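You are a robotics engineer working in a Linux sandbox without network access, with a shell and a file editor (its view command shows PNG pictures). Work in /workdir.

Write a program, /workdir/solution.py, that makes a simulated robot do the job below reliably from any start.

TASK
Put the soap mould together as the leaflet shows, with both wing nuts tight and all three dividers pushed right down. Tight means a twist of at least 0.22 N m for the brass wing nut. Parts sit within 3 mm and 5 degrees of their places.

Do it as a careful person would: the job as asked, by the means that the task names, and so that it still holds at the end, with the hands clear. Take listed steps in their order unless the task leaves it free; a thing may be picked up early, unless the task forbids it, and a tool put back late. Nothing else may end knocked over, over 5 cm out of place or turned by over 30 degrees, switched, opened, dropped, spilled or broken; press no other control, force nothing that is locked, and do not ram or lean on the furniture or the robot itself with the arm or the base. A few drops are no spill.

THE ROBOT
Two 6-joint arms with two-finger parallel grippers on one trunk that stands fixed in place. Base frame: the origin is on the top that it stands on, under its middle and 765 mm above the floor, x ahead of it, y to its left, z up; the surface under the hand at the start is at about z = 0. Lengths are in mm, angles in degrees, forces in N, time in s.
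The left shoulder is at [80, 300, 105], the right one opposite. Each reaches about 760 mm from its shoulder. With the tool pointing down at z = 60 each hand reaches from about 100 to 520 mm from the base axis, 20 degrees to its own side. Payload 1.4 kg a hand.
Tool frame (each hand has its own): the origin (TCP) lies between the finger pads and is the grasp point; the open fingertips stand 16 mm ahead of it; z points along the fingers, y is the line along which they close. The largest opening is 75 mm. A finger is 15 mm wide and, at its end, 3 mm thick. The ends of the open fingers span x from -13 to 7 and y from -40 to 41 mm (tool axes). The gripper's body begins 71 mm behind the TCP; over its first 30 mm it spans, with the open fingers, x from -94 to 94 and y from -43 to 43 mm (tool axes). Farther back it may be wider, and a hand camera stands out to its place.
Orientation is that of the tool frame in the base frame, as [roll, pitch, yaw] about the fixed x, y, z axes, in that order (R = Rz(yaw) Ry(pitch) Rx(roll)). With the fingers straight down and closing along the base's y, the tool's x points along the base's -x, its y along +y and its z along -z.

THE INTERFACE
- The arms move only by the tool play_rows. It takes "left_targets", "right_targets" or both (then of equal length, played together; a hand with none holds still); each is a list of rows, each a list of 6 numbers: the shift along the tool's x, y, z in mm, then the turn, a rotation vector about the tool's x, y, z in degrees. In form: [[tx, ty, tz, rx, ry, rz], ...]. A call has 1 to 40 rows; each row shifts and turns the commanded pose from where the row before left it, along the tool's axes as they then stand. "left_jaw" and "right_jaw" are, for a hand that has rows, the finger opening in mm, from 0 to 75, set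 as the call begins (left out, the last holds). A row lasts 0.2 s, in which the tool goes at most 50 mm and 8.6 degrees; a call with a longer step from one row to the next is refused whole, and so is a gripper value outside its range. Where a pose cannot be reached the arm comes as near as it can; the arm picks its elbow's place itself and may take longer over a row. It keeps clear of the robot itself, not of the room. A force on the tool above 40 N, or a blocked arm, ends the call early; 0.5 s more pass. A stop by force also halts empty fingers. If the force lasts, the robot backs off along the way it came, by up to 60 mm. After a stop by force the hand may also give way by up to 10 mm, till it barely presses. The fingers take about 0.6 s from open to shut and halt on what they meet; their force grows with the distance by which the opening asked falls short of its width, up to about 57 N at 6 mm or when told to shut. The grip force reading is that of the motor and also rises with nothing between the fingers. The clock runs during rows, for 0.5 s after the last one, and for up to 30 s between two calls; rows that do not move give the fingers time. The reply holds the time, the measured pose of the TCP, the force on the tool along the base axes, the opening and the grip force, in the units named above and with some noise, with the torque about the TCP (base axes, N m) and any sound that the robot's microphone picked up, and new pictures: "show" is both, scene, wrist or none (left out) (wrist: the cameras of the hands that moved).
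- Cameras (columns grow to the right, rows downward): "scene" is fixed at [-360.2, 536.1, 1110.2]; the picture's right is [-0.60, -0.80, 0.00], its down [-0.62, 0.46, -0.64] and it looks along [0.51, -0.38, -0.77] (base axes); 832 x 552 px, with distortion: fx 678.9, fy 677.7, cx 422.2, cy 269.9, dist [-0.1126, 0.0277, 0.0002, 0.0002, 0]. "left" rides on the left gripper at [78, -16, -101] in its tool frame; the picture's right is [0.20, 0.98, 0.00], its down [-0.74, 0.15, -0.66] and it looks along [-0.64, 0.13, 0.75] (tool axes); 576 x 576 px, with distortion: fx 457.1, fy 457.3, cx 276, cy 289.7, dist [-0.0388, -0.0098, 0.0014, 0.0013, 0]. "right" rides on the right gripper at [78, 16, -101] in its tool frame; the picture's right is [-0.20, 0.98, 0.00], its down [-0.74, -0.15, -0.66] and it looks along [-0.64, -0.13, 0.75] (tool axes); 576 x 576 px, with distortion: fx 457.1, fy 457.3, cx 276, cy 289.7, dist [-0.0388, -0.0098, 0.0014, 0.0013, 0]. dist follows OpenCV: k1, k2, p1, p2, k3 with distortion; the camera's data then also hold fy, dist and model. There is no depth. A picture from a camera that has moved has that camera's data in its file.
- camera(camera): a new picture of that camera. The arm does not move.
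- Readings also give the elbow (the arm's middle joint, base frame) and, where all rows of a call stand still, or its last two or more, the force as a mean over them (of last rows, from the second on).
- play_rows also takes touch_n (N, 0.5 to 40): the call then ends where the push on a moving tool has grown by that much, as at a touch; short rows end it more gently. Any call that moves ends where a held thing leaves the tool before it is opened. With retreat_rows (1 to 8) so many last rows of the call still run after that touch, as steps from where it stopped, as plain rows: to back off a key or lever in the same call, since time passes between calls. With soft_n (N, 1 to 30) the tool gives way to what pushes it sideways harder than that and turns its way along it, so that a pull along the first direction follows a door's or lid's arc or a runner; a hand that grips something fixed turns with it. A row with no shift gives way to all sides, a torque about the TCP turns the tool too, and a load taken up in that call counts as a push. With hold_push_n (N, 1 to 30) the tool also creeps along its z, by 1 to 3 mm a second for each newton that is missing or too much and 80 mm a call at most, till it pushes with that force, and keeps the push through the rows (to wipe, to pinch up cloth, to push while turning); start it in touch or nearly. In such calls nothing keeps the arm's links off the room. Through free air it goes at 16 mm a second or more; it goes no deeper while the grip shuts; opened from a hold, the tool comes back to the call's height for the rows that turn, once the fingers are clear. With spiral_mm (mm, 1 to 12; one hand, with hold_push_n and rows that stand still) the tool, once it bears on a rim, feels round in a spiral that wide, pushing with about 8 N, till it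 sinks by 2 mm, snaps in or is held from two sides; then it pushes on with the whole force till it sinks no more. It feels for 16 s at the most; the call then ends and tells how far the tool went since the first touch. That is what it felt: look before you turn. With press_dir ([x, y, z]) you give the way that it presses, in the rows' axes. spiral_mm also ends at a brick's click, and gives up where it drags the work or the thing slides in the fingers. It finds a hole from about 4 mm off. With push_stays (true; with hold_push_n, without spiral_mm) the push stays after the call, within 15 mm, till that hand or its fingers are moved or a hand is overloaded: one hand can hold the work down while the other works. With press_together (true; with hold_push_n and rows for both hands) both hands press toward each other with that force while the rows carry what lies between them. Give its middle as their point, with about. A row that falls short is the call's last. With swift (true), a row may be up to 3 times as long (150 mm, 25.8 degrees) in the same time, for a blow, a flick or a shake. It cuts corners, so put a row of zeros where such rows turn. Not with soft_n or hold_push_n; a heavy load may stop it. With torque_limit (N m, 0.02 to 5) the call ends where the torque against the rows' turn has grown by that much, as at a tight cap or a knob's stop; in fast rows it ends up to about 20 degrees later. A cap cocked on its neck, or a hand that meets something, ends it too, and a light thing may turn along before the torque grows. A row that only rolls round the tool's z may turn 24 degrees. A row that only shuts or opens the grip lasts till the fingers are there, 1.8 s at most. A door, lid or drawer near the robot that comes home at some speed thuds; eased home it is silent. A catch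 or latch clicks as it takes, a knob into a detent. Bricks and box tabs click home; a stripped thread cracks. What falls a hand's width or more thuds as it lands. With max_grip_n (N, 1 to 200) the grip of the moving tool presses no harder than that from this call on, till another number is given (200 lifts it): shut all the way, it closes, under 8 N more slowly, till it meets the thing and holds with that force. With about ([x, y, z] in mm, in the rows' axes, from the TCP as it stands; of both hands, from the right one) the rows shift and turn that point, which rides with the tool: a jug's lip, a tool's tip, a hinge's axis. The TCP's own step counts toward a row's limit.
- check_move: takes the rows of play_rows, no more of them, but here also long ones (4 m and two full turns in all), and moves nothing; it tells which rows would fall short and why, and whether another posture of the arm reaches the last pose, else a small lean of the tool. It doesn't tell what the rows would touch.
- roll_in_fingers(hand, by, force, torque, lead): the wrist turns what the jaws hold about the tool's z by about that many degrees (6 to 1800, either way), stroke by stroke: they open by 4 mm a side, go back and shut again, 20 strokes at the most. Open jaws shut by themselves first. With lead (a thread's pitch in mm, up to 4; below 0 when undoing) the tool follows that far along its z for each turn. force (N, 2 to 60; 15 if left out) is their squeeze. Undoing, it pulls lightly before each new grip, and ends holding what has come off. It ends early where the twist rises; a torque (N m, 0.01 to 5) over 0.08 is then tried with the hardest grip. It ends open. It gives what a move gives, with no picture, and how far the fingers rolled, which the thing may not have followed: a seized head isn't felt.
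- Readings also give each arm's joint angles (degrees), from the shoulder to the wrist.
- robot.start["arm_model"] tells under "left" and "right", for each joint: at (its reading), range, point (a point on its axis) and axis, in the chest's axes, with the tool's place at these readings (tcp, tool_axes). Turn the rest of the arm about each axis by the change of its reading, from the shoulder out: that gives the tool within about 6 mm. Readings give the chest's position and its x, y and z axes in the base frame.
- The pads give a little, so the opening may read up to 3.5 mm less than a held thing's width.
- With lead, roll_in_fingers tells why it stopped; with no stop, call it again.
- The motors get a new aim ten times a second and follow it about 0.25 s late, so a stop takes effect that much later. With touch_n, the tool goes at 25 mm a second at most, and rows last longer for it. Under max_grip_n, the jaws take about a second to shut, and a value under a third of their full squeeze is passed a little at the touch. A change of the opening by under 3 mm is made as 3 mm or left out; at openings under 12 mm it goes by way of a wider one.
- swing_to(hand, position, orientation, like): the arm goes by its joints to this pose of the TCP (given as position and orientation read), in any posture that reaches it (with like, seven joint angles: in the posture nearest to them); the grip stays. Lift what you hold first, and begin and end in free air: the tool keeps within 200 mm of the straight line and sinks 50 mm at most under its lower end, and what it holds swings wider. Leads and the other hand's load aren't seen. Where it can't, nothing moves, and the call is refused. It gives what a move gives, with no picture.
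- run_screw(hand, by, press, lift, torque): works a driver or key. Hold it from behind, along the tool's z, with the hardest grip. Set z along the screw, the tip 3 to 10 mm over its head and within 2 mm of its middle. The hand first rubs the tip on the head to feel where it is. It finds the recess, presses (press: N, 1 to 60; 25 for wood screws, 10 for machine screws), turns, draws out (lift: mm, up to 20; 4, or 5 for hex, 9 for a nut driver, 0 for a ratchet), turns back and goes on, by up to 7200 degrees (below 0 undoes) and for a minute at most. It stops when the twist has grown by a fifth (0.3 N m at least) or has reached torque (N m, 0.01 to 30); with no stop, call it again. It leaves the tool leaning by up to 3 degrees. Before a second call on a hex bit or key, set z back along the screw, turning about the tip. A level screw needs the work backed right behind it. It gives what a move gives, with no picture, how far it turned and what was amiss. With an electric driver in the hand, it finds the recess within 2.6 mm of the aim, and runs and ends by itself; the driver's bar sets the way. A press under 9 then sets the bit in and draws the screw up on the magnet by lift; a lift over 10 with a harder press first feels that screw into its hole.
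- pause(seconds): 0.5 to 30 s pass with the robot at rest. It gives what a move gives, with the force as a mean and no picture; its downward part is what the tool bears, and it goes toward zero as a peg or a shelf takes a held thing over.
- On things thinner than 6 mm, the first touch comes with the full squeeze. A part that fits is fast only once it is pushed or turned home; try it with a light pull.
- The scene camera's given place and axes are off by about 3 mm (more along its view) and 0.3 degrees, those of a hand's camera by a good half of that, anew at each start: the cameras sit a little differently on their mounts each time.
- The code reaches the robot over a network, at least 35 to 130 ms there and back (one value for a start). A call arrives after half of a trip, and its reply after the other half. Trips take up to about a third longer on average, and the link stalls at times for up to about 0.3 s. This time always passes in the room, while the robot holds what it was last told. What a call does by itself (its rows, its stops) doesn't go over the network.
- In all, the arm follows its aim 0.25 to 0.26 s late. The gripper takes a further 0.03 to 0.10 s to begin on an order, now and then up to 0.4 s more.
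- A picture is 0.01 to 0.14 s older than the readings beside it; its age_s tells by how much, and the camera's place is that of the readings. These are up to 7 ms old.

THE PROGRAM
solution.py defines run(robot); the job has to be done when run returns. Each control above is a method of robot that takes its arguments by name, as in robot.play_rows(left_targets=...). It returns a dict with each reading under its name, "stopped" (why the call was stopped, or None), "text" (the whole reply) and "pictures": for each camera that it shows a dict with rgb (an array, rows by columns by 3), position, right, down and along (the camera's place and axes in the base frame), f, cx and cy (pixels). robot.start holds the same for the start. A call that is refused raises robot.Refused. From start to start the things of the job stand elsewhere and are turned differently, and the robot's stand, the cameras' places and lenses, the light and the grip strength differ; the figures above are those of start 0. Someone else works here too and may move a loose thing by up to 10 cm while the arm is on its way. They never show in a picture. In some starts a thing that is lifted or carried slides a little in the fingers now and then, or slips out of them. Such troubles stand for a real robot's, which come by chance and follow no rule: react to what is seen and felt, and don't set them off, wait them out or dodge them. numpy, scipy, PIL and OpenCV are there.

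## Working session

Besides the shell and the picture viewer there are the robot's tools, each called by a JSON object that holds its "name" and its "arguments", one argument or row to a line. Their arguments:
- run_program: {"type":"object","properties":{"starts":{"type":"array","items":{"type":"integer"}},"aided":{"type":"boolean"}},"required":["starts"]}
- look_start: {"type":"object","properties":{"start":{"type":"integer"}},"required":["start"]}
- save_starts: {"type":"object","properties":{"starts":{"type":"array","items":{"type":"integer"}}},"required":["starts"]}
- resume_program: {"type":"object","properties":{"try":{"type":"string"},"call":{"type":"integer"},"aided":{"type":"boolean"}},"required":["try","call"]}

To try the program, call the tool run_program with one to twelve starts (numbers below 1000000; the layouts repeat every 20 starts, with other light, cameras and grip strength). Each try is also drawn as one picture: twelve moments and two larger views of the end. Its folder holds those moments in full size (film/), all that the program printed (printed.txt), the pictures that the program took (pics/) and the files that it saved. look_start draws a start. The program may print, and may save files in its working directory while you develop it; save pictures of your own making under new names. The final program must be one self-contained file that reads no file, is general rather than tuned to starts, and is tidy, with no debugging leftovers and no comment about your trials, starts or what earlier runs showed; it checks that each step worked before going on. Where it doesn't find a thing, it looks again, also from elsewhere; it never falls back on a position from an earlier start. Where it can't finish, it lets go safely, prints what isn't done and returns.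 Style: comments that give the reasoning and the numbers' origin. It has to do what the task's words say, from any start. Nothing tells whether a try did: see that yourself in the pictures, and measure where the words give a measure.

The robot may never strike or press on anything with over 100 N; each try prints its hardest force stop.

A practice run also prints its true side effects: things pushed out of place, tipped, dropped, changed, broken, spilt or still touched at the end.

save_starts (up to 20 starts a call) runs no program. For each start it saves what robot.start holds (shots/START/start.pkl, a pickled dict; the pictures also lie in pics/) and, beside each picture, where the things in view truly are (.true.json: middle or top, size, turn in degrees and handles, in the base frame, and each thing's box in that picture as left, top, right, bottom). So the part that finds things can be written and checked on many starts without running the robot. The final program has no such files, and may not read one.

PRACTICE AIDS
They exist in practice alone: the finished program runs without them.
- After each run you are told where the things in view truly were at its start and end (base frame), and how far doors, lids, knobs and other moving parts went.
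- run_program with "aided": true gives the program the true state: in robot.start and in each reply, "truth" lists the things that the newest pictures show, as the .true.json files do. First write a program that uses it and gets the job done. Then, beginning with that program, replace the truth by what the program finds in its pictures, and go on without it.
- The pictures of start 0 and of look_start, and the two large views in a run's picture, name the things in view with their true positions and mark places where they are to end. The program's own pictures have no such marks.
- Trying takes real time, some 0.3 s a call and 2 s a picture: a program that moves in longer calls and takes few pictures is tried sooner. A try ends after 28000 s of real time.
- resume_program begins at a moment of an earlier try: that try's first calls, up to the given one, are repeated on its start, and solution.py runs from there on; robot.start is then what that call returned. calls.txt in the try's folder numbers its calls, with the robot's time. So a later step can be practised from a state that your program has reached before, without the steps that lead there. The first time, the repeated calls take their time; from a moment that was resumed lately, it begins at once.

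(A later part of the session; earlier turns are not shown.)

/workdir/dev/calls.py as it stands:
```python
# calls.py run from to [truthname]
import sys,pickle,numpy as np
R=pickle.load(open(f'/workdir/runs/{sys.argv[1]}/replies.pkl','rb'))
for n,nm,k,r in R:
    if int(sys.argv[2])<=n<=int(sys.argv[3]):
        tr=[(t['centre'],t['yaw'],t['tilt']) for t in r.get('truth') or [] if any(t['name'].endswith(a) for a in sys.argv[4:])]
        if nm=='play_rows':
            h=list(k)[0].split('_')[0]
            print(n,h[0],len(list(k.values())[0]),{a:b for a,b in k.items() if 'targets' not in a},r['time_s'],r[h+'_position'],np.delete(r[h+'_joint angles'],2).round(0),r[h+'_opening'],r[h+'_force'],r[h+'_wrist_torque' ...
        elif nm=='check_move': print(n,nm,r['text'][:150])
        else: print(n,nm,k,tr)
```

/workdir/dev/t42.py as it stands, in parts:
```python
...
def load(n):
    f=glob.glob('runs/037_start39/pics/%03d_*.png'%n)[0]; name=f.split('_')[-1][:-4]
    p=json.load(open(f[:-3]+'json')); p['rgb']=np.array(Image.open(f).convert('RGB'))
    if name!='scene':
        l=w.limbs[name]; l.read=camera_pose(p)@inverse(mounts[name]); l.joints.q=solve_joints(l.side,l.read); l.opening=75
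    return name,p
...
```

```bash
cd /workdir && grep "gauge" runs/040_start*/log.txt | cut -c1-90; for s in 49; do python3 - <<'E'
import pickle
R={c:(n,k,s) for c,n,k,s in pickle.load(open('runs/040_start49/replies.pkl','rb'))}
print(R[452][2]['text'][:900]); print(R[452][1])
R={c:(n,k,s) for c,n,k,s in pickle.load(open('runs/034_start21/replies.pkl','rb'))}
print(R[484][2]['text'][:300]); print(R[484][1])
E
done; awk '$1>=452 && $1<=480' runs/040_start49/log.txt | grep -v "CHECKPOINT\|see " | cut -c1-150
```

```text
runs/040_start23/log.txt:217 238s   gauge False [0.0 0.0 0.0 0.0 0.0 -0.0]
runs/040_start23/log.txt:223 245s   gauge True [-0.3 23.5 19.7 30.7 -0.1 0.6]
runs/040_start39/log.txt:257 284s   gauge False [0.2 1.0 -0.2 1.6 -0.3 0.2]
runs/040_start39/log.txt:262 290s   gauge False [-0.3 -0.7 1.9 -0.6 0.1 0.1]
runs/040_start39/log.txt:268 297s   gauge True [0.1 1.2 0.8 -0.4 0.0 -0.0]
runs/040_start39/log.txt:608 897s   gauge False [-0.0 -0.0 -0.0 0.0 0.0 -0.0]
runs/040_start58/log.txt:78 86s   gauge True [-0.3 -0.4 -28.9 -0.3 0.4 -0.2]
runs/040_start58/log.txt:110 115s   gauge True [1.6 0.0 -24.1 0.1 0.2 -0.2]
time_s: 721.6
left_position: [259.4, 231.7, 99.6]
left_orientation: [-179.8, -2.6, 129.2]
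left_force: [0.3, 1.1, 1.3]
left_mean force: [-0.16, 0.42, 10.27]
left_wrist_torque: [-0.18, 0.05, 0.0]
left_opening: 16.3
left_grip_force: 57.0
left_joint angles: [24.8, -2.4, 0.0, 113.2, 71.6, 90.9, -25.9]
left_elbow: [68.0, 295.9, 369.2]
right_position: [384.4, -327.8, 232.7]
right_orientation: [179.7, 25.1, 175.6]
right_force: [-0.2, -1.4, -0.4]
right_mean force: [0.2, -0.52, 0.07]
right_wrist_torque: [-0.01, -0.01, -0.01]
right_opening: 75.0
right_grip_force: 0.1
right_joint angles: [-5.1, 2.5, 0.0, 77.9, 74.5, 89.4, -0.6]
right_elbow: [92.1, -302.9, 369.1]
left joints allow a turn about the tool's z of: [90.0, -150.0]
chest position: [0.0, 0.1, 104.9]
chest axes: [[1.0, 0.0, 0.0], [0.0, 1.0, 0.0], [0.0, 0.0, 1.0]]
stops so far: 1, the hardest at 40 N
stopped in row 4 (left hand): the force on 
{'left_targets': [[0.05722816169764755, 0.2309525316979375, 0.022427286689605808, -0.004812694971417245, 0.004712797466460574, 3.9980886145820933], [0.0, 0.0, 0.0, 0.0, 0.0, 0.0], [0.0, 0.0, 0.0, 0.0, 0.0, 0.0], [0.0, 0.0, 0.0, 0.0, 0.0, 0.0]]}
time_s: 805.4
left_position: [313.7, 176.1, 104.0]
left_orientation: [178.0, -3.3, -138.6]
left_force: [-2.0, 1.1, -0.9]
left_mean force: [-0.04, 0.55, 3.66]
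left_wrist_torque: [-0.03, 0.03, 0.0]
left_opening: 20.3
left_grip_force: 0.0
left_joint angles: [17.3, 9.8, 0.0, 99.4, 74.3, 88.2, 58.6]
left
{'left_targets': [[0.17813773313321235, 0.018241734963950762, -0.1507283776042243, -0.009334670079878905, 0.031006860030634683, 5.953119465236857], [0.17915165913393594, -0.00031186931505544635, -0.1506301511736865, -0.009334670079879419, 0.031006860030634752, 5.953119465236861], [0.0, 0.0, 0.0, 0.0, 0.0, 0.0], [0.0, 0.0, 0.0, 0.0, 0.0, 0.0], [0.0, 0.0, 0.0, 0.0, 0.0, 0.0]]}
452 722s STOPPED stopped in row 4 (left hand): the force on the tool passed its limit at 40 N (the readings are from after the stop); the commanded po
452 722s TROUBLE the left arm was stopped: stopped in row 4 (left hand): the force on the tool passed its limit at 40 N (the readings are from after t
455 725s arc 9.79 0.00 80.00
459 728s   wings True 93.07 (64.81 0.00)
463 736s STOPPED stopped in row 2 (left hand): the torque grew by the amount asked; the commanded pose is now the measured one
463 736s   stroke 2.08 -0.15 -0.01 44.60 [3.5 -0.2 1.4] -0.17
467 742s   twist 130.74 0.27 16.50 [3.5 -1.3 11.1] -2.33
468 743s   twist 125.49 0.29 16.50 [3.6 0.4 11.7] -2.30
469 745s   twist 121.49 0.49 16.50 [3.0 -0.4 11.3] -2.59
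470 746s   twist 117.49 0.34 16.50 [2.5 -0.7 10.6] -2.67
473 750s tight 0.02 (47.88 0.07) [259.1 99.8 0.2 0.2 -0.2 86.4]
473 750s carry long left 0.10 True [-2.8 0.0 52.8 0.0 175.0 0.0] [259.0 99.7 20.2 0.2 0.2 -93.6]
```

```bash
cd /workdir && python3 dev/calls.py 040_start58 70 79 side | cut -c1-230 | grep -v check_move;  python3 dev/calls.py 040_start58 103 111 side | cut -c1-230 | grep -v check_move; awk '$1>=70 && $1<=168' runs/040_start58/log.txt | grep -v "CHECKPOINT\|see \| move " | cut -c1-150
```

```text
70 l 9 {'left_jaw': 30.0} 78.9 [375.9, 430.6, 94.0] [-19.  20.  87.  68.  90. -25.] 29.9 [-2.5, -0.1, -0.6] -0.02  [([375.0, 424.0, 38.0], -7.0, 0), ([367.0, 355.0, 38.0], -7.0, 0)]
71 camera {'camera': 'left'} [([375.0, 424.0, 38.0], -7.0, 0), ([367.0, 355.0, 38.0], -7.0, 0)]
72 l 5 {} 80.9 [376.7, 430.4, 63.4] [-19.  22.  92.  62.  90. -25.] 29.9 [-0.7, 0.4, 2.0] -0.03  [([375.0, 424.0, 38.0], -7.0, 0), ([367.0, 355.0, 38.0], -7.0, 0)]
73 camera {'camera': 'left'} [([375.0, 424.0, 38.0], -7.0, 0), ([367.0, 355.0, 38.0], -7.0, 0)]
74 l 4 {} 82.7 [372.9, 428.3, 49.0] [-19.  22.  95.  59.  90. -25.] 29.9 [0.1, 0.0, 2.4] 0.03  [([375.0, 424.0, 38.0], -7.0, 0), ([367.0, 355.0, 38.0], -7.0, 0)]
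75 l 1 {} 83.4 [374.4, 429.8, 48.9] [-19.  22.  95.  59.  90. -25.] 29.9 [-5.3, -2.2, -1.7] 0.03  [([375.0, 424.0, 38.0], -7.0, 0), ([367.0, 355.0, 38.0], -7.0, 0)]
76 l 1 {'left_jaw': 0.0} 84.4 [374.8, 429.8, 48.5] [-19.  22.  96.  59.  90. -25.] 11.5 [4.0, 0.7, 1.4] 0.0  [([375.0, 424.0, 38.0], -7.0, 0), ([367.0, 355.0, 38.0], -7.0, 0)]
77 l 5 {} 86.0 [375.5, 430.1, 84.5] [-19.  20.  89.  66.  90. -25.] 11.2 [0.3, 1.0, -3.1] 0.03  [([377.0, 424.0, 43.0], -7.0, 1), ([367.0, 355.0, 38.0], -7.0, 0)]
78 camera {'camera': 'left'} [([377.0, 424.0, 43.0], -7.0, 1), ([367.0, 355.0, 38.0], -7.0, 0)]
103 l 16 {'left_jaw': 30.0} 108.7 [368.8, 356.6, 88.7] [ -8.  15.  95.  66.  90. -14.] 29.9 [-0.8, 0.0, 1.3] -0.03  [([355.0, 75.0, 46.0], -97.0, 0), ([367.0, 355.0, 38.0], -7.0, 0)]
104 camera {'camera': 'left'} [([355.0, 75.0, 46.0], -97.0, 0), ([367.0, 355.0, 38.0], -7.0, 0)]
105 l 4 {} 110.5 [367.7, 357.4, 64.9] [ -8.  16.  99.  61.  90. -14.] 29.9 [0.7, -0.8, 1.9] 0.04  [([355.0, 75.0, 46.0], -97.0, 0), ([367.0, 355.0, 38.0], -7.0, 0)]
106 camera {'camera': 'left'} [([355.0, 75.0, 46.0], -97.0, 0), ([367.0, 355.0, 38.0], -7.0, 0)]
107 l 4 {} 112.3 [367.4, 358.8, 48.7] [ -9.  17. 102.  58.  90. -15.] 29.9 [0.2, -0.8, 1.2] 0.03  [([355.0, 75.0, 46.0], -97.0, 0), ([367.0, 355.0, 38.0], -7.0, 0)]
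108 l 1 {'left_jaw': 0.0} 113.2 [367.1, 358.5, 47.6] [ -9.  17. 102.  57.  90. -15.] 11.5 [3.1, 0.3, 1.7] 0.04  [([355.0, 75.0, 46.0], -97.0, 0), ([367.0, 355.0, 38.0], -7.0, 0)]
109 l 5 {} 114.8 [366.2, 357.8, 83.9] [ -9.  15.  96.  65.  90. -14.] 11.2 [-2.7, -0.2, -4.0] -0.02  [([355.0, 75.0, 46.0], -97.0, 0), ([367.0, 355.0, 48.0], -7.0, 0)]
110 camera {'camera': 'left'} [([355.0, 75.0, 46.0], -97.0, 0), ([367.0, 355.0, 48.0], -7.0, 0)]
76 84s gripped [0.4 -0.1 -0.1 0.2 0.0 -0.0] 11.50 tilt 0.24 sink 0.42 1.00
78 86s   gauge True [-0.3 -0.4 -28.9 -0.3 0.4 -0.2]
78 86s held 0.06 True False [-2.6 -0.0 72.0 -0.2 179.6 0.5] [347.2 73.2 15.7 -0.0 0.1 -96.6]
89 96s hover [2.5 -1.5 12.7 -0.3 -0.5 -0.6] in hand [-1.9 -0.3 76.2 0.2 -179.8 -0.7]
93 100s   down? [-0.0 0.3 -0.3 -0.0 -0.0 -0.1] -0.27 -0.17
93 100s seated side [-0.0 0.3 -0.3 -0.0 -0.0 -0.1] 0
98 103s left side [-0.1 0.2 -0.4 0.2 0.1 -0.2] 0.83
98 103s carry side left 0.00 True [-2.0 0.0 43.0 0.0 180.0 0.0] [245.3 85.8 15.9 -0.0 0.1 -96.7]
108 113s gripped [0.5 1.3 0.5 -0.2 0.1 -0.1] 11.50 tilt 0.07 sink 0.06 1.57
110 115s   gauge True [1.6 0.0 -24.1 0.1 0.2 -0.2]
110 115s held 0.00 True False [-4.3 0.1 66.6 -0.3 179.9 -0.1] [245.3 85.8 15.9 -0.0 0.1 -96.7]
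124 132s hover [-0.2 -1.9 17.6 -0.7 -0.7 -0.3] in hand [-2.2 -0.0 66.5 0.2 -179.9 -0.1]
129 137s   down? [-1.0 1.4 4.0 0.8 -0.0 0.4] 4.07 -0.07
135 143s   down? [-2.4 -1.5 1.9 0.3 0.8 0.2] 3.64 0.77
140 149s   down? [-2.0 -0.2 4.1 0.8 -0.1 0.2] 4.30 -0.10
146 155s   down? [-2.8 -0.5 2.0 -0.0 1.0 0.1] 4.08 1.12
152 162s   down? [-1.6 -0.6 2.1 0.1 1.0 -0.1] 4.11 1.19
158 168s   down? [0.9 -1.0 0.2 0.0 -0.1 0.2] 0.39 0.14
158 168s seated side [0.9 -1.0 0.2 0.0 -0.1 0.2] 5
163 172s left side [0.4 -0.5 -0.1 -0.0 0.1 0.2] 0.79
163 172s carry end right 1.60 True [-0.0 -30.3 51.8 -124.7 124.7 5.4] [285.3 -18.7 19.7 0.1 0.1 -6.7]
```

```bash
cd /workdir && wc -l src/*.py && cat src/00_head.py && cat src/70_grasps.py
```

```text
     2 src/00_head.py
   101 src/10_geometry.py
    62 src/20_kinematics.py
   230 src/30_shapes.py
   412 src/40_vision.py
   333 src/50_world.py
   410 src/60_arm.py
   439 src/70_grasps.py
   795 src/80_job.py
  2784 total
"""Puts the soap mould together: sides, ends, wing nuts, long divider, short dividers."""


# ----------------------------------------------------------------------------
# Choosing how to take a part and where to put it
# ----------------------------------------------------------------------------

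class Grasps:
    """Ways to hold one kind of part across one width: tool poses in the part's frame, with their costs.

    slack widens the check on the width, and press is how much farther the hand is aimed before it shuts.
    With `spare`, they leave the part's upper edge free for the other hand.
    """

    def __init__(self, width, poses, costs, kind=None, slack=0, press=0, spare=False):
        self.width, self.poses, self.costs = width, poses, costs
        self.slack, self.press, self.spare = slack, press, spare
        if kind:
            # Only the pads may touch the part.
            points = np.vstack([hand_points(1, width + 6), CAMERA_POINTS[-1]])
            room = np.where(points[:, 2] > -40, 1.5, 8.0)
            fits = np.array([(SHAPES[kind].depth(apply(T, points)) < -room).all() for T in poses])
            self.poses, self.costs = poses[fits], costs[fits]


def pinch(x, z):
    """From a point between the pads (tool axes) to the tool, when it points down."""
    return DOWN @ shift(-x, 0, -z)


def face_grasps(kind, thickness, height, offsets, depths):
    """By a plate's two faces, from its upper edge; the hand may lean in the plate's plane to gain reach.

    The deeper the grip, the farther the plate can slide in it without falling.
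    """
    x, depth, flip, lean = grid(offsets, depths, (0, 180), np.arange(-40, 41, 5.0))
    poses = shift(x, 0, height - depth) @ turn(Z, flip) @ turn(Y, lean) @ pinch(-2, 9)
    return Grasps(thickness, poses, (lean / 20) ** 2 + np.abs(x) / 15 + (max(depths) - depth) / 5, kind)


def spare_grasps(kind, thickness, height, offsets):
    """By a plate's two faces, from its lower edge or from an end."""
    reach = SHAPES[kind].corners[:, 0].max() - 14
    spots = np.array([(x, 14, 180) for x in offsets] + [(s * reach, 0.4 * height, 90 * s) for s in (-1, 1)])
    i, flip, lean = grid(range(len(spots)), (0, 180), np.arange(-40, 41, 20.0))
    x, z, way = spots[i].T
    poses = shift(x, 0, z) @ turn(Y, way) @ turn(Z, flip) @ turn(Y, lean) @ pinch(-2, 9)
    return Grasps(thickness, poses, 1 + (lean / 30) ** 2 + np.abs(x) / 15, kind, spare=True)


def edge_grasps(kind, thickness, height, offsets, depths):
    """A plate that has fallen flat, by its upper and lower edge; depths are those of the fingertips."""
    x, depth, face, flip, lean = grid(offsets, depths, (-90, 90), (0, 180), np.arange(-30, 31, 15.0))
    hands = turn(Z, flip) @ turn(Y, lean) @ pinch(0, FINGER_TIP)
    tips = apply(hands, FINGER_POINTS)[..., 2].min(1)
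    poses = shift(x, 0, height / 2) @ turn(X, face) @ shift(z=thickness / 2 - depth - tips) @ hands
    costs = 2 + (lean / 20) ** 2 + np.abs(x) / 25 + (max(depths) - depth) / 2
    # A divider is so thin that the fingertips have to rest on what it lies on; 3 mm give about 6 N.
    return Grasps(height, poses, costs, kind, press=3 * (thickness < 6))


def lug_grasps():
    """An end by the sides of its lug: then the hand can lean across the plate."""
    y, ahead, flip, lean = grid((-20, -28), (9, 3), (90, 270), np.r_[-120:-59:15, -45:46:5, 60:121:15])
    poses = shift(0, y, 49) @ turn(Z, flip) @ turn(Y, lean) @ pinch(-2, ahead)
    return Grasps(29.5, poses, 0.4 + ahead / 5 + np.minimum((lean / 20) ** 2, 5) + (y < -25) * 0.5, "end")


def wing_grasps():
    """A nut by its wing tips, from any side. Lying, they are only 5 mm up, so the pads' very ends must do."""
    pads = np.array([(-1, 7, 0), (-1, 12.4, 1), (3, 13.6, 3), (-4.5, 13.3, 3)])
    leans = np.r_[10:31:10, 40:77:4, 80:180:10]
    i, flip, lean = grid(range(len(pads)), (90, 270), np.r_[0, 180, leans, -leans])
    poses = shift(z=WING_TIP[1]) @ turn(X, lean) @ turn(Z, flip) @ pinch(pads[i, 0], pads[i, 1])
    return Grasps(2 * WING_TIP[0], poses, pads[i, 2] + np.minimum(np.abs(lean) / 40, 1), "nut")


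def boss_grasps(from_below):
    """A nut by the round of its boss, with the fingers on either side of the wings' plane."""
    depth, flip, lean = grid((5.5, 3.5), (0, 180), np.arange(-36, 37, 12.0))
    middle = shift(z=5.5) @ turn(Y, 180 * from_below)
    poses = middle @ shift(z=5.5 - depth) @ turn(Z, flip) @ turn(Y, lean) @ pinch(-1, 12)
    return Grasps(17.6, poses, 0.5 + (lean / 30) ** 2 + (depth < 5) * 0.5, "nut", spare=from_below)


def bore_grasps():
    """A lying nut by the rim of its bore, if a wing tip can't be got at. Any deeper, a finger would jam between the wings."""
    tilt, flip, lean = grid((-NUT_LYING, -103, -90, 90, 103, NUT_LYING), (0, 180), np.arange(-30, 31, 10.0))
    rim = shift(0, -6.5 * np.sign(tilt), 5.5) @ turn(X, tilt)
    return Grasps(12.0, rim @ turn(Z, flip) @ turn(Y, lean) @ pinch(-1, 14),
                  9 + (lean / 15) ** 2 + (np.abs(tilt) - 90) / 10, slack=2)


def pushing_hands():
    """The nearly shut hand as a pusher, in all turns, with its lowest point at height 0."""
    yaw, lean, roll = grid(np.arange(0, 360, 45.0), (10, 28, 42), np.arange(0, 360, 45.0))
    hands = turn(Z, yaw) @ turn(Y, lean) @ turn(Z, roll) @ pinch(0, FINGER_TIP)
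    return Grasps(10.0, shift(z=-apply(hands, hand_points(1, 10))[..., 2].min(1)) @ hands, 0 * yaw)


def pressing_hands():
    """The shut fingertips across a plate's upper edge, so that they can't slide off it."""
    yaw, lean, sway = grid((50, 90, 130, 230, 270, 310), np.arange(-30, 31, 10.0), np.arange(-30, 31, 10.0))
    return Grasps(0.0, turn(Y, sway) @ turn(X, lean / 2) @ turn(Z, yaw) @ pinch(0, FINGER_TIP), 0 * yaw)


PUSHERS, PRESSERS = pushing_hands(), pressing_hands()
GRASPS = {
    "side": [face_grasps("side", 12, 60, (0, -20, 20), (14, 20, 26)), spare_grasps("side", 12, 60, (0, -40, 40)),
             edge_grasps("side", 12, 60, np.arange(-75, 76, 25), (9.5, 6))],
    "end": [face_grasps("end", 12, 56, (-28, 28, -36, 36), (12, 20)), lug_grasps(), spare_grasps("end", 12, 56, (-28, 28)),
            edge_grasps("end", 12, 56, (-28, 28, -35, 35), (12, 9, 6, 4))],
    "long": [face_grasps("long", 4, 68, (0, -12, 12), (12, 18, 24)), spare_grasps("long", 4, 68, (0, -40, 40)),
             edge_grasps("long", 4, 68, (0, -16, 16, -48, 48), [3.2])],
    "short": [face_grasps("short", 4, 68, (-17, 17, -23, 23), (2, 6, 10, 15)), spare_grasps("short", 4, 68, (-20, 20)),
              edge_grasps("short", 4, 68, (0, -14, 14, -26, 26), [3.2])],
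    "nut": [wing_grasps(), boss_grasps(False), boss_grasps(True), bore_grasps()],
}
LIFT = 40.0                             # the open fingers then clear the part's top by 15 mm
# How high above its seat a part can first meet something, and how much higher it is brought in.
ENTRY = {"side": 4.0, "end": 56.0, "long": 56.0, "short": 68.0, "nut": STUD_TOP - WALL_TOP - NUT_BITES}
HOVER = 12.0
# The heights at which it has to find a way in: groove, half-lap and stud, ribs, between the sides, half-lap.
GATES = {"side": [4.0], "end": [28.0], "long": [55.0], "short": [56.0, 34.0], "nut": [ENTRY["nut"]]}
DIVIDERS = ("long", "short")
SNUG = 24.0                             # they are a push fit, which begins to hold somewhere below that height
SQUARE = 3.5                            # the task's 5 degrees, less what a picture may be off
# Within these a part is in its seat: mm aside, mm too high, degrees of lean, degrees of swivel.
SEATED = {"side": (3, 3, 5, SQUARE), "end": (3, 3, 5, SQUARE), "nut": (3, 3, 12, 180),
          "long": (3, SNUG, 20, SQUARE), "short": (6, SNUG, 40, 20)}
TAKE_GAP, LEAVE_GAP = 18.0, 9.0         # by how much the fingers are wider than the part


def awkwardness(arm, terrain, places, grasps, gap, moves):
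    """For each place of a part and each grasp: a cost, infinite where the hand can't be there.

    moves are further poses of the part for each place, which the arm must reach too.
    """
    costs = np.full((len(places), len(grasps.poses)), np.inf)
    opening = min(grasps.width + gap, 75)
    hand = hand_points(arm.side, opening)
    # The cheap tests come first: the lean, the surface that the part is on, the joints' ranges.
    rims = hand[ConvexHull(hand).vertices]
    up = places[:, None, None, 2] @ grasps.poses
    lowest = (up[..., 0, :3] @ rims.T).min(-1) + up[..., 0, 3]
    i, j = np.nonzero((up[..., 0, 2] < -np.cos(60 * RAD)) & (lowest > 0.3))
    margin = np.full(len(i), np.inf)
    for poses in moves + [places]:
        q = arm.limb.solve(poses[i] @ grasps.poses[j])
        margin = np.minimum(margin, joint_margin(q))
        # The estimate of the arm may yet change by a degree or two.
        i, j, q, margin = (a[(margin > 2.5) & ~arm.shuns(q)] for a in (i, j, q, margin))
    with arm.holding(None):
        for k in range(0, len(i), 1500):
            some = slice(k, k + 1500)
            tools = places[i[some]] @ grasps.poses[j[some]]
            points = apply(tools.astype(np.float32), hand.astype(np.float32))
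            gaps = np.minimum.reduce([arm.own_gap(q[some], opening), arm.link_gap(q[some], terrain) + 8,
                                      arm.gap_to_other(q[some], Arm.PARKED, opening) - 17])
            cost = (1.5 * terrain.hits(points, 4, 1.5) + 0.7 * terrain.hits(points, 8, 3) + (tilt_of(tools @ DOWN) / 35) ** 2
                    + (9 - margin[some]).clip(0) ** 2 / 12 + ((35 - gaps).clip(0) / 9) ** 2)
            costs[i[some], j[some]] = np.where(terrain.hits(points, 2, 0.3) | (gaps < 10), np.inf, cost)
    return costs


def handy_spots(spacing):
    """x and y of spots in easy reach; near its foot an arm would have to fold up too tightly."""
    x, y = grid(np.arange(130, 420, spacing), np.arange(-400, 401, spacing))
    away = np.min([np.hypot(x - foot(side)[0, 3], y - foot(side)[1, 3]) for side in (-1, 1)], 0) > 200
    return x[away], y[away]


def resting_places(terrain, part):
    """Free spots to put a part down between two grasps.

    Returns its poses, what each costs, and the number of the pose in which it ends up.
    """
    shape, nut = part.shape, part.kind == "nut"
    if part.kind not in ("nut", "end", "side"):
        return np.zeros((0, 4, 4)), np.zeros(0), np.zeros(0, int)      # dividers are too thin to stand
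    x, y = handy_spots(10.0)
    spots = np.c_[x, y, 0 * x]
    spots[:, 2] = terrain.under(spots)
    ring = circle(0, 0, 0, 28, 16)
    level = np.abs(terrain.under(spots[:, None] + ring) - spots[:, 2:]).max(1) < 1
    room = sum(terrain.under(spots, margin) < spots[:, 2] + 21 for margin in (30, 45, 60, 80, 100))
    usable = level & (spots[:, 2] < BOARD_TOP + 2) & (room > 1)
    # Roomy ones, spread out, and best where both arms reach.
    merit = np.where(usable, room - np.abs(y) / 100 - np.abs(x - 200) / 150, -np.inf)
    chosen = []
    while len(chosen) < (14 if nut else 7) and np.isfinite(merit.max()):
        chosen.append(np.argmax(merit))
        merit[norm(spots - spots[chosen[-1]], axis=1) < 60] = -np.inf
    # A nut let go leaning rights itself from up to 42 degrees, for its weight sits low in the boss.
    leans = np.array([0, -20, 20, -29, 29] if nut else [0], float)
    spot, yaw, lean = grid(np.array(chosen, int), np.arange(0, 360 if part.kind == "end" else 180, 20.0), leans)
    turns = turn(Z, yaw) @ turn(X, lean)
    poses = shift(*spots[spot].T) @ shift(z=-apply(turns, shape.corners)[..., 2].min(1)) @ turns
    blocked = terrain.hits(apply(poses, shape.points[::4]), 12, -1.0)
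    return poses, np.where(blocked, np.inf, (lean / 15) ** 2), np.arange(len(poses)) // len(leans) * len(leans)


class Hold:
    """One arm with one grasp."""

    def __init__(self, arm, grasps, number):
        self.arm, self.grasp = arm, grasps.poses[number]
        self.width, self.slack, self.press = grasps.width, grasps.slack, grasps.press
        self.opening = min(self.width + TAKE_GAP, 75)


class Carry:
    """One carry: to a seat, to a resting place, or to a pose in the air where the other hand (`heir`) takes over."""

    def __init__(self, cost, hold=None, place=None, seat=None, heir=None):
        self.cost, self.hold, self.place, self.seat, self.heir = cost, hold, place, seat, heir


@functools.lru_cache(maxsize=None)
def hand_model(side, opening):
    """A hand's shape, its outline's points, and the room that each of them needs from the other hand."""
    points = hand_points(side, opening)
    return Shape(hand_pieces(opening) + camera_pieces(side), step=50), points, np.interp(points[:, 2], (-70, 0), (16, 7.5))


class Meeting:
    """A part is passed from hand to hand in the air. The hands come and go along their own fingers."""

    AWAY = 85.0     # from that far, either hand is clear of the other and of the part

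    def __init__(self, part, giver, heir):
        self.part, self.holds = part, (giver, heir)

    def tightness(self, limit):
        """By how much the hands lack ample room (mm), at the worst point of their ways; infinite if over the limit."""
        giver, heir = self.holds
        across = inverse(giver.grasp) @ heir.grasp
        models = hand_model(giver.arm.side, round(min(giver.width + LEAVE_GAP, 75))), hand_model(heir.arm.side, round(heir.opening))
        shut = hand_model(giver.arm.side, round(giver.width)), hand_model(heir.arm.side, round(heir.width))
        backs = shift(z=np.linspace(0, -self.AWAY, 6))
        lack = 0.0
        # A few points of the shut hands settle most cases.
        for pair, poses, stride in ((shut, across, 9), (shut, across, 1), ((shut[0], models[1]), across @ backs, 1),
                                    ((models[0], shut[1]), inverse(backs) @ across, 1)):
            for (shape, _, _), (_, points, room), T in zip(pair, pair[::-1], (poses, inverse(poses))):
                lack = max(lack, (shape.depth(apply(T, points[::stride])) + room[::stride]).max())
                if lack > limit:
                    return np.inf
        apart_enough = all(gap_between(hand_balls(giver.arm.side, a, giver.opening),
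                                       hand_balls(heir.arm.side, across @ b, heir.opening)) > 22 - 2.5 * limit
                           for a, b in (backs[[0, -1]], backs[[-1, 0]]))
        return lack if apart_enough else np.inf

    def place(self, terrain):
        """The pose of the part that leaves both arms most room, and its cost; infinite if there is none."""
        left, right = sorted(self.holds, key=lambda hold: -hold.arm.side)
        # Start from the pose in which the hands point at each other along y.
        y = unit(right.grasp[:3, 2] - left.grasp[:3, 2] + (left.grasp[:3, 3] - right.grasp[:3, 3]) / 200)
        x = unit(np.cross(y, np.eye(3)[np.argmin(np.abs(y))]))
        square = shift()
        square[:3, :3] = x, y, np.cross(x, y)
        ahead, up, yaw, pitch, roll = grid((210, 290), (170, 240), np.arange(-60, 61, 20), np.arange(0, 360, 20), np.arange(-40, 41, 20))
        places = shift(ahead, 0, up) @ turn(Z, yaw) @ turn(X, roll) @ turn(Y, pitch) @ square @ shift(*-self.part.shape.middle)
        postures = [hold.arm.limb.solve(places[:, None] @ hold.grasp @ shift(z=[0, -self.AWAY])) for hold in self.holds]
        margin = np.min([joint_margin(q) - 180 * hold.arm.shuns(q) for q, hold in zip(postures, self.holds)], (0, 2))
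        best = np.argsort(-margin)[:min((margin > 6).sum(), 60)]
        if not len(best):
            return None, np.inf
        places, postures = places[best], [q[best] for q in postures]
        costs, balls = (25 - margin[best]).clip(0) ** 2 / 100 + places[:, 2, 3] / 1000, []
        for hold, q in zip(self.holds, postures):
            with hold.arm.holding(None):
                balls.append(hold.arm.balls(q[:, 0], hold.opening))
                costs[hold.arm.crowding(q[:, 1], terrain, hold.opening, alone=True) > 0] = np.inf
            with hold.arm.holding(apply(inverse(hold.grasp), self.part.shape.points)):
                costs[hold.arm.crowding(q[:, 0], terrain, hold.opening, alone=True) > 0] = np.inf
        (links, hand), (other_links, other_hand) = balls
        for a, b in ((links, other_links), (links, other_hand), (hand, other_links)):
            costs[gap_between(a, b) < 22] = np.inf
        return places[np.argmin(costs)], costs.min()


class Plan:
    """The cheapest ways to bring a part to one of the seats (poses on the base).

    Where no grasp does for both ends of the way, the part is put down in between, or passed to the other hand.
    """

    HOP = 12.0      # one more carry is worse than any but a very awkward grasp
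    PASS = 14.0     # and passing it in the air is more delicate still
    PUSH = 42.0     # a push, and then the usual cost of a way with one stop

    def __init__(self, arms, world, part, seats):
        self.arms, self.world, self.part, self.seats = arms, world, part, seats
        self.options = [(arm, grasps) for arm in arms for grasps in GRASPS[part.kind]]
        self.terrain = arms[0].terrain(without=part)
        self.goals = world.base.pose() @ seats
        self.places, self.extra, self.ends_up = resting_places(self.terrain, part)
        self.onward = None

    def seating(self, arm, grasps):
        """Costs of putting the part on each seat with each grasp."""
        moves = [shift(z=max(ENTRY[self.part.kind] + HOVER, LIFT)) @ self.goals]
        return awkwardness(arm, self.terrain, self.goals, grasps, LEAVE_GAP, moves)

    def stopping(self, arm, grasps, over=0.0):
        return awkwardness(arm, self.terrain, shift(z=over) @ self.places, grasps, TAKE_GAP, [shift(z=LIFT) @ self.places])

    def with_stops(self, seating, stopping):
        """Costs of leaving the part on each seat, and then at each resting place with all that must follow."""
        return np.vstack([seating, stopping + (self.onward[self.ends_up] + self.extra + self.HOP)[:, None]])

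    def look_ahead(self):
        """Works out, for each resting place, what the rest of the way costs from there, with up to three more stops."""
        if self.onward is None:
            stops = [self.stopping(*option) for option in self.options]
            seatings = self.costs = [self.seating(*option) for option in self.options]
            for _ in range(3):
                self.onward = np.min([(stop + grasps.costs + cost.min(0)).min(1)
                                      for stop, cost, (_, grasps) in zip(stops, self.costs, self.options)], 0)
                self.costs = [self.with_stops(*pair) for pair in zip(seatings, stops)]

    def cheapest(self, options, totals):
        k = int(np.argmin([t.min() for t in totals]))
        i, number = np.unravel_index(np.argmin(totals[k]), totals[k].shape)
        place = np.concatenate([self.goals, self.places])[i]
        return Carry(totals[k].min(), Hold(*options[k], number), place, self.seats[i] if i < len(self.seats) else None)

    def passing(self, options, takes, best):
        """A carry to the other hand that does better than `best`, given the costs of the first grasps; else `best`."""
        def ranked(options, costs):
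            return sorted(((cost[n], Hold(*option, n)) for option, cost in zip(options, costs)
                           for n in np.flatnonzero(np.isfinite(cost))), key=lambda pair: pair[0])

        rests = [grasps.costs + cost.min(0) for (_, grasps), cost in zip(self.options, self.costs)]
        # From a spare grasp it can nearly always be passed back.
        least = {arm: min(rest.min() for (a, _), rest in zip(self.options, rests) if a is arm) for arm, _ in self.options}
        rests = [np.minimum(rest, grasps.costs + self.PASS + 2 + least[arm.other]) if grasps.spare else rest
                 for (arm, grasps), rest in zip(self.options, rests)]
        pairs = [(a + self.PASS + b, giver, heir) for (a, giver), (b, heir)
                 in itertools.product(ranked(options, takes), ranked(self.options, rests)) if giver.arm is not heir.arm]
        tries = 80
        for cost, giver, heir in sorted(pairs, key=lambda pair: pair[0]):
            if cost > best.cost - 0.5 or not tries:
                break
            meeting = Meeting(self.part, giver, heir)
            cost += 1.5 * meeting.tightness(2.5)
            if cost < best.cost:
                tries -= 1
                place, extra = meeting.place(self.terrain)
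                if cost + extra < best.cost:
                    best = Carry(cost + extra, giver, place, heir=heir)
        return best

    def from_rest(self):
        """The next carry of the part from where it is; its cost is infinite if there is none."""
        here = shift(z=np.clip(self.world.sinking(self.part), 0, 3)) @ self.part.pose()[None]
        above = [shift(z=lift_of(self.world, self.part)) @ here]
        takes = [awkwardness(arm, self.terrain, here, g, TAKE_GAP, above)[0] + g.costs for arm, g in self.options]
        carry = self.cheapest(self.options, [take + self.seating(*o) for take, o in zip(takes, self.options)])
        if carry.cost > self.HOP and np.isfinite(np.concatenate(takes)).any():
            self.look_ahead()
            carry = self.cheapest(self.options, [take + cost for take, cost in zip(takes, self.costs)])
            carry = self.passing(self.options, takes, carry)
        return carry

    def in_place(self):
        """A hold on a part that stands in its seat already."""
        carry = self.cheapest(self.options, [awkwardness(arm, self.terrain, self.goals, grasps, TAKE_GAP, [shift(z=LIFT) @ self.goals])
                                             + grasps.costs for arm, grasps in self.options])
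        if np.isinf(carry.cost):
            raise NoWay(f"no hand can get at the {self.part.kind}")
        return carry.hold

    def from_hand(self, arm):
        """Where to bring the part, as it now sits in that hand."""
        option = (arm, Grasps(arm.limb.opening + 1, inverse(self.part.relative())[None], np.zeros(1)))
        seating = self.seating(*option)
        if seating.min() <= self.HOP:
            return self.cheapest([option], [seating])
        self.look_ahead()
        # If the fingertips stand out below the part, it is let go from a little higher.
        stopping = np.minimum(self.stopping(*option, 1), self.stopping(*option, 5) + 3)
        return self.passing([option], [np.zeros(1)], self.cheapest([option], [self.with_stops(seating, stopping)]))

    def push(self, random):
        """A push that brings a loose part to where more grasps reach it: the arm, the tool's first pose and its way.

        The arm is None if there is no such push.
        """
        part, terrain = self.part, self.terrain
        points = apply(part.pose(), np.vstack([part.shape.points, part.shape.skin]))
        heading, length = grid(np.arange(0, 360, 15.0), (25.0, 50.0, 90.0))
        frames = shift(*part.middle()[:2]) @ turn(Z, heading)
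        local = apply(inverse(frames), points)
        # The fingertips begin 16 mm behind the part, on a line through its middle so that it hardly turns.
        begin = np.where(np.abs(local[..., 1]) < 7, local[..., 0], 0).min(1) - 16
        stations = [frames @ shift(begin + share * (length + 12)) for share in (0, 0.33, 0.67, 1)]
        ground = np.max([terrain.under(T[:, :3, 3], 10) for T in stations], 0)
        stations = [shift(z=ground + 1.5) @ T for T in stations]
        moves = [shift(*(share * length * frames[:, :3, 0].T)) for share in (0.33, 0.67, 1)]
        free = points[points[:, 2] > terrain.under(points) - 3]
        blocked = (ground > points[:, 2].min() + 9) | np.any([terrain.hits(apply(T, free), 0, -4.0) for T in moves], 0)
        ends = shift(z=np.clip(self.world.sinking(part), 0, 3)) @ moves[-1] @ part.pose()
        choice = sum(np.exp(-(awkwardness(arm, terrain, ends, g, TAKE_GAP, []) + g.costs) / 5).sum(1) for arm, g in self.options)
        # A little chance keeps a push that did no good from being repeated.
        costs = np.where(blocked, np.inf, length / 40 - 2 * np.log(choice + 0.01) + random.normal(0, 0.5, len(length)))
        best = (np.inf, None, None, None)
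        for arm in self.arms:
            totals = costs[:, None] + awkwardness(arm, arm.terrain(), stations[0], PUSHERS, 0, [shift(z=LIFT) @ stations[0]])
            totals += sum(awkwardness(arm, terrain, T, PUSHERS, 0, [shift(z=LIFT) @ T]) for T in stations[1:]) / 3
            i, j = np.unravel_index(np.argmin(totals), totals.shape)
            if totals[i, j] < best[0]:
                best = totals[i, j], arm, stations[0][i] @ PUSHERS.poses[j], (stations[-1] - stations[0])[i, :3, 3]
        return best[1:]


def lift_of(world, part):
    """How far a part has to rise to be free: out of the mould, or out of a rack (15 mm high)."""
    return ENTRY[part.kind] + HOVER if part.parent is world.base and part.kind != "side" else LIFT


def seats_of(kind):
    """For each place of that kind of part, the poses on the base in which it sits right."""
    half = turn(Z, np.array([0.0, 180.0]))
    return {"side": [shift(0, s * GROOVE_Y, GROOVE_FLOOR) @ half for s in (-1, 1)],
            "end": [shift(s * NOTCH_X, 0, BASE_TOP) @ turn(Z, np.array([90.0 * s])) for s in (-1, 1)],
            "nut": [shift(s * STUD_X, 0, WALL_TOP + NUT_BITES) @ turn(Z, np.arange(0, 360, 20.0)) for s in (-1, 1)],
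            "long": [shift(0, 0, BASE_TOP) @ half],
            "short": [shift(s * SLOT_X, 0, BASE_TOP) @ turn(Z, 90) @ half for s in (-1, 1)]}[kind]


def seat_of(part):
    """Of the right poses for a seated part, the one that it is nearest to."""
    seats = seats_of(part.kind)[part.seat]
    return seats[np.argmin(apart(seats, part.relative())[1])]


def proud(part, error):
    """How far the higher end of a part stands above its seat, given its pose's error as a shift and a turn."""
    return error[2] + abs(error[4]) * RAD * part.shape.corners[:, 0].max()
```

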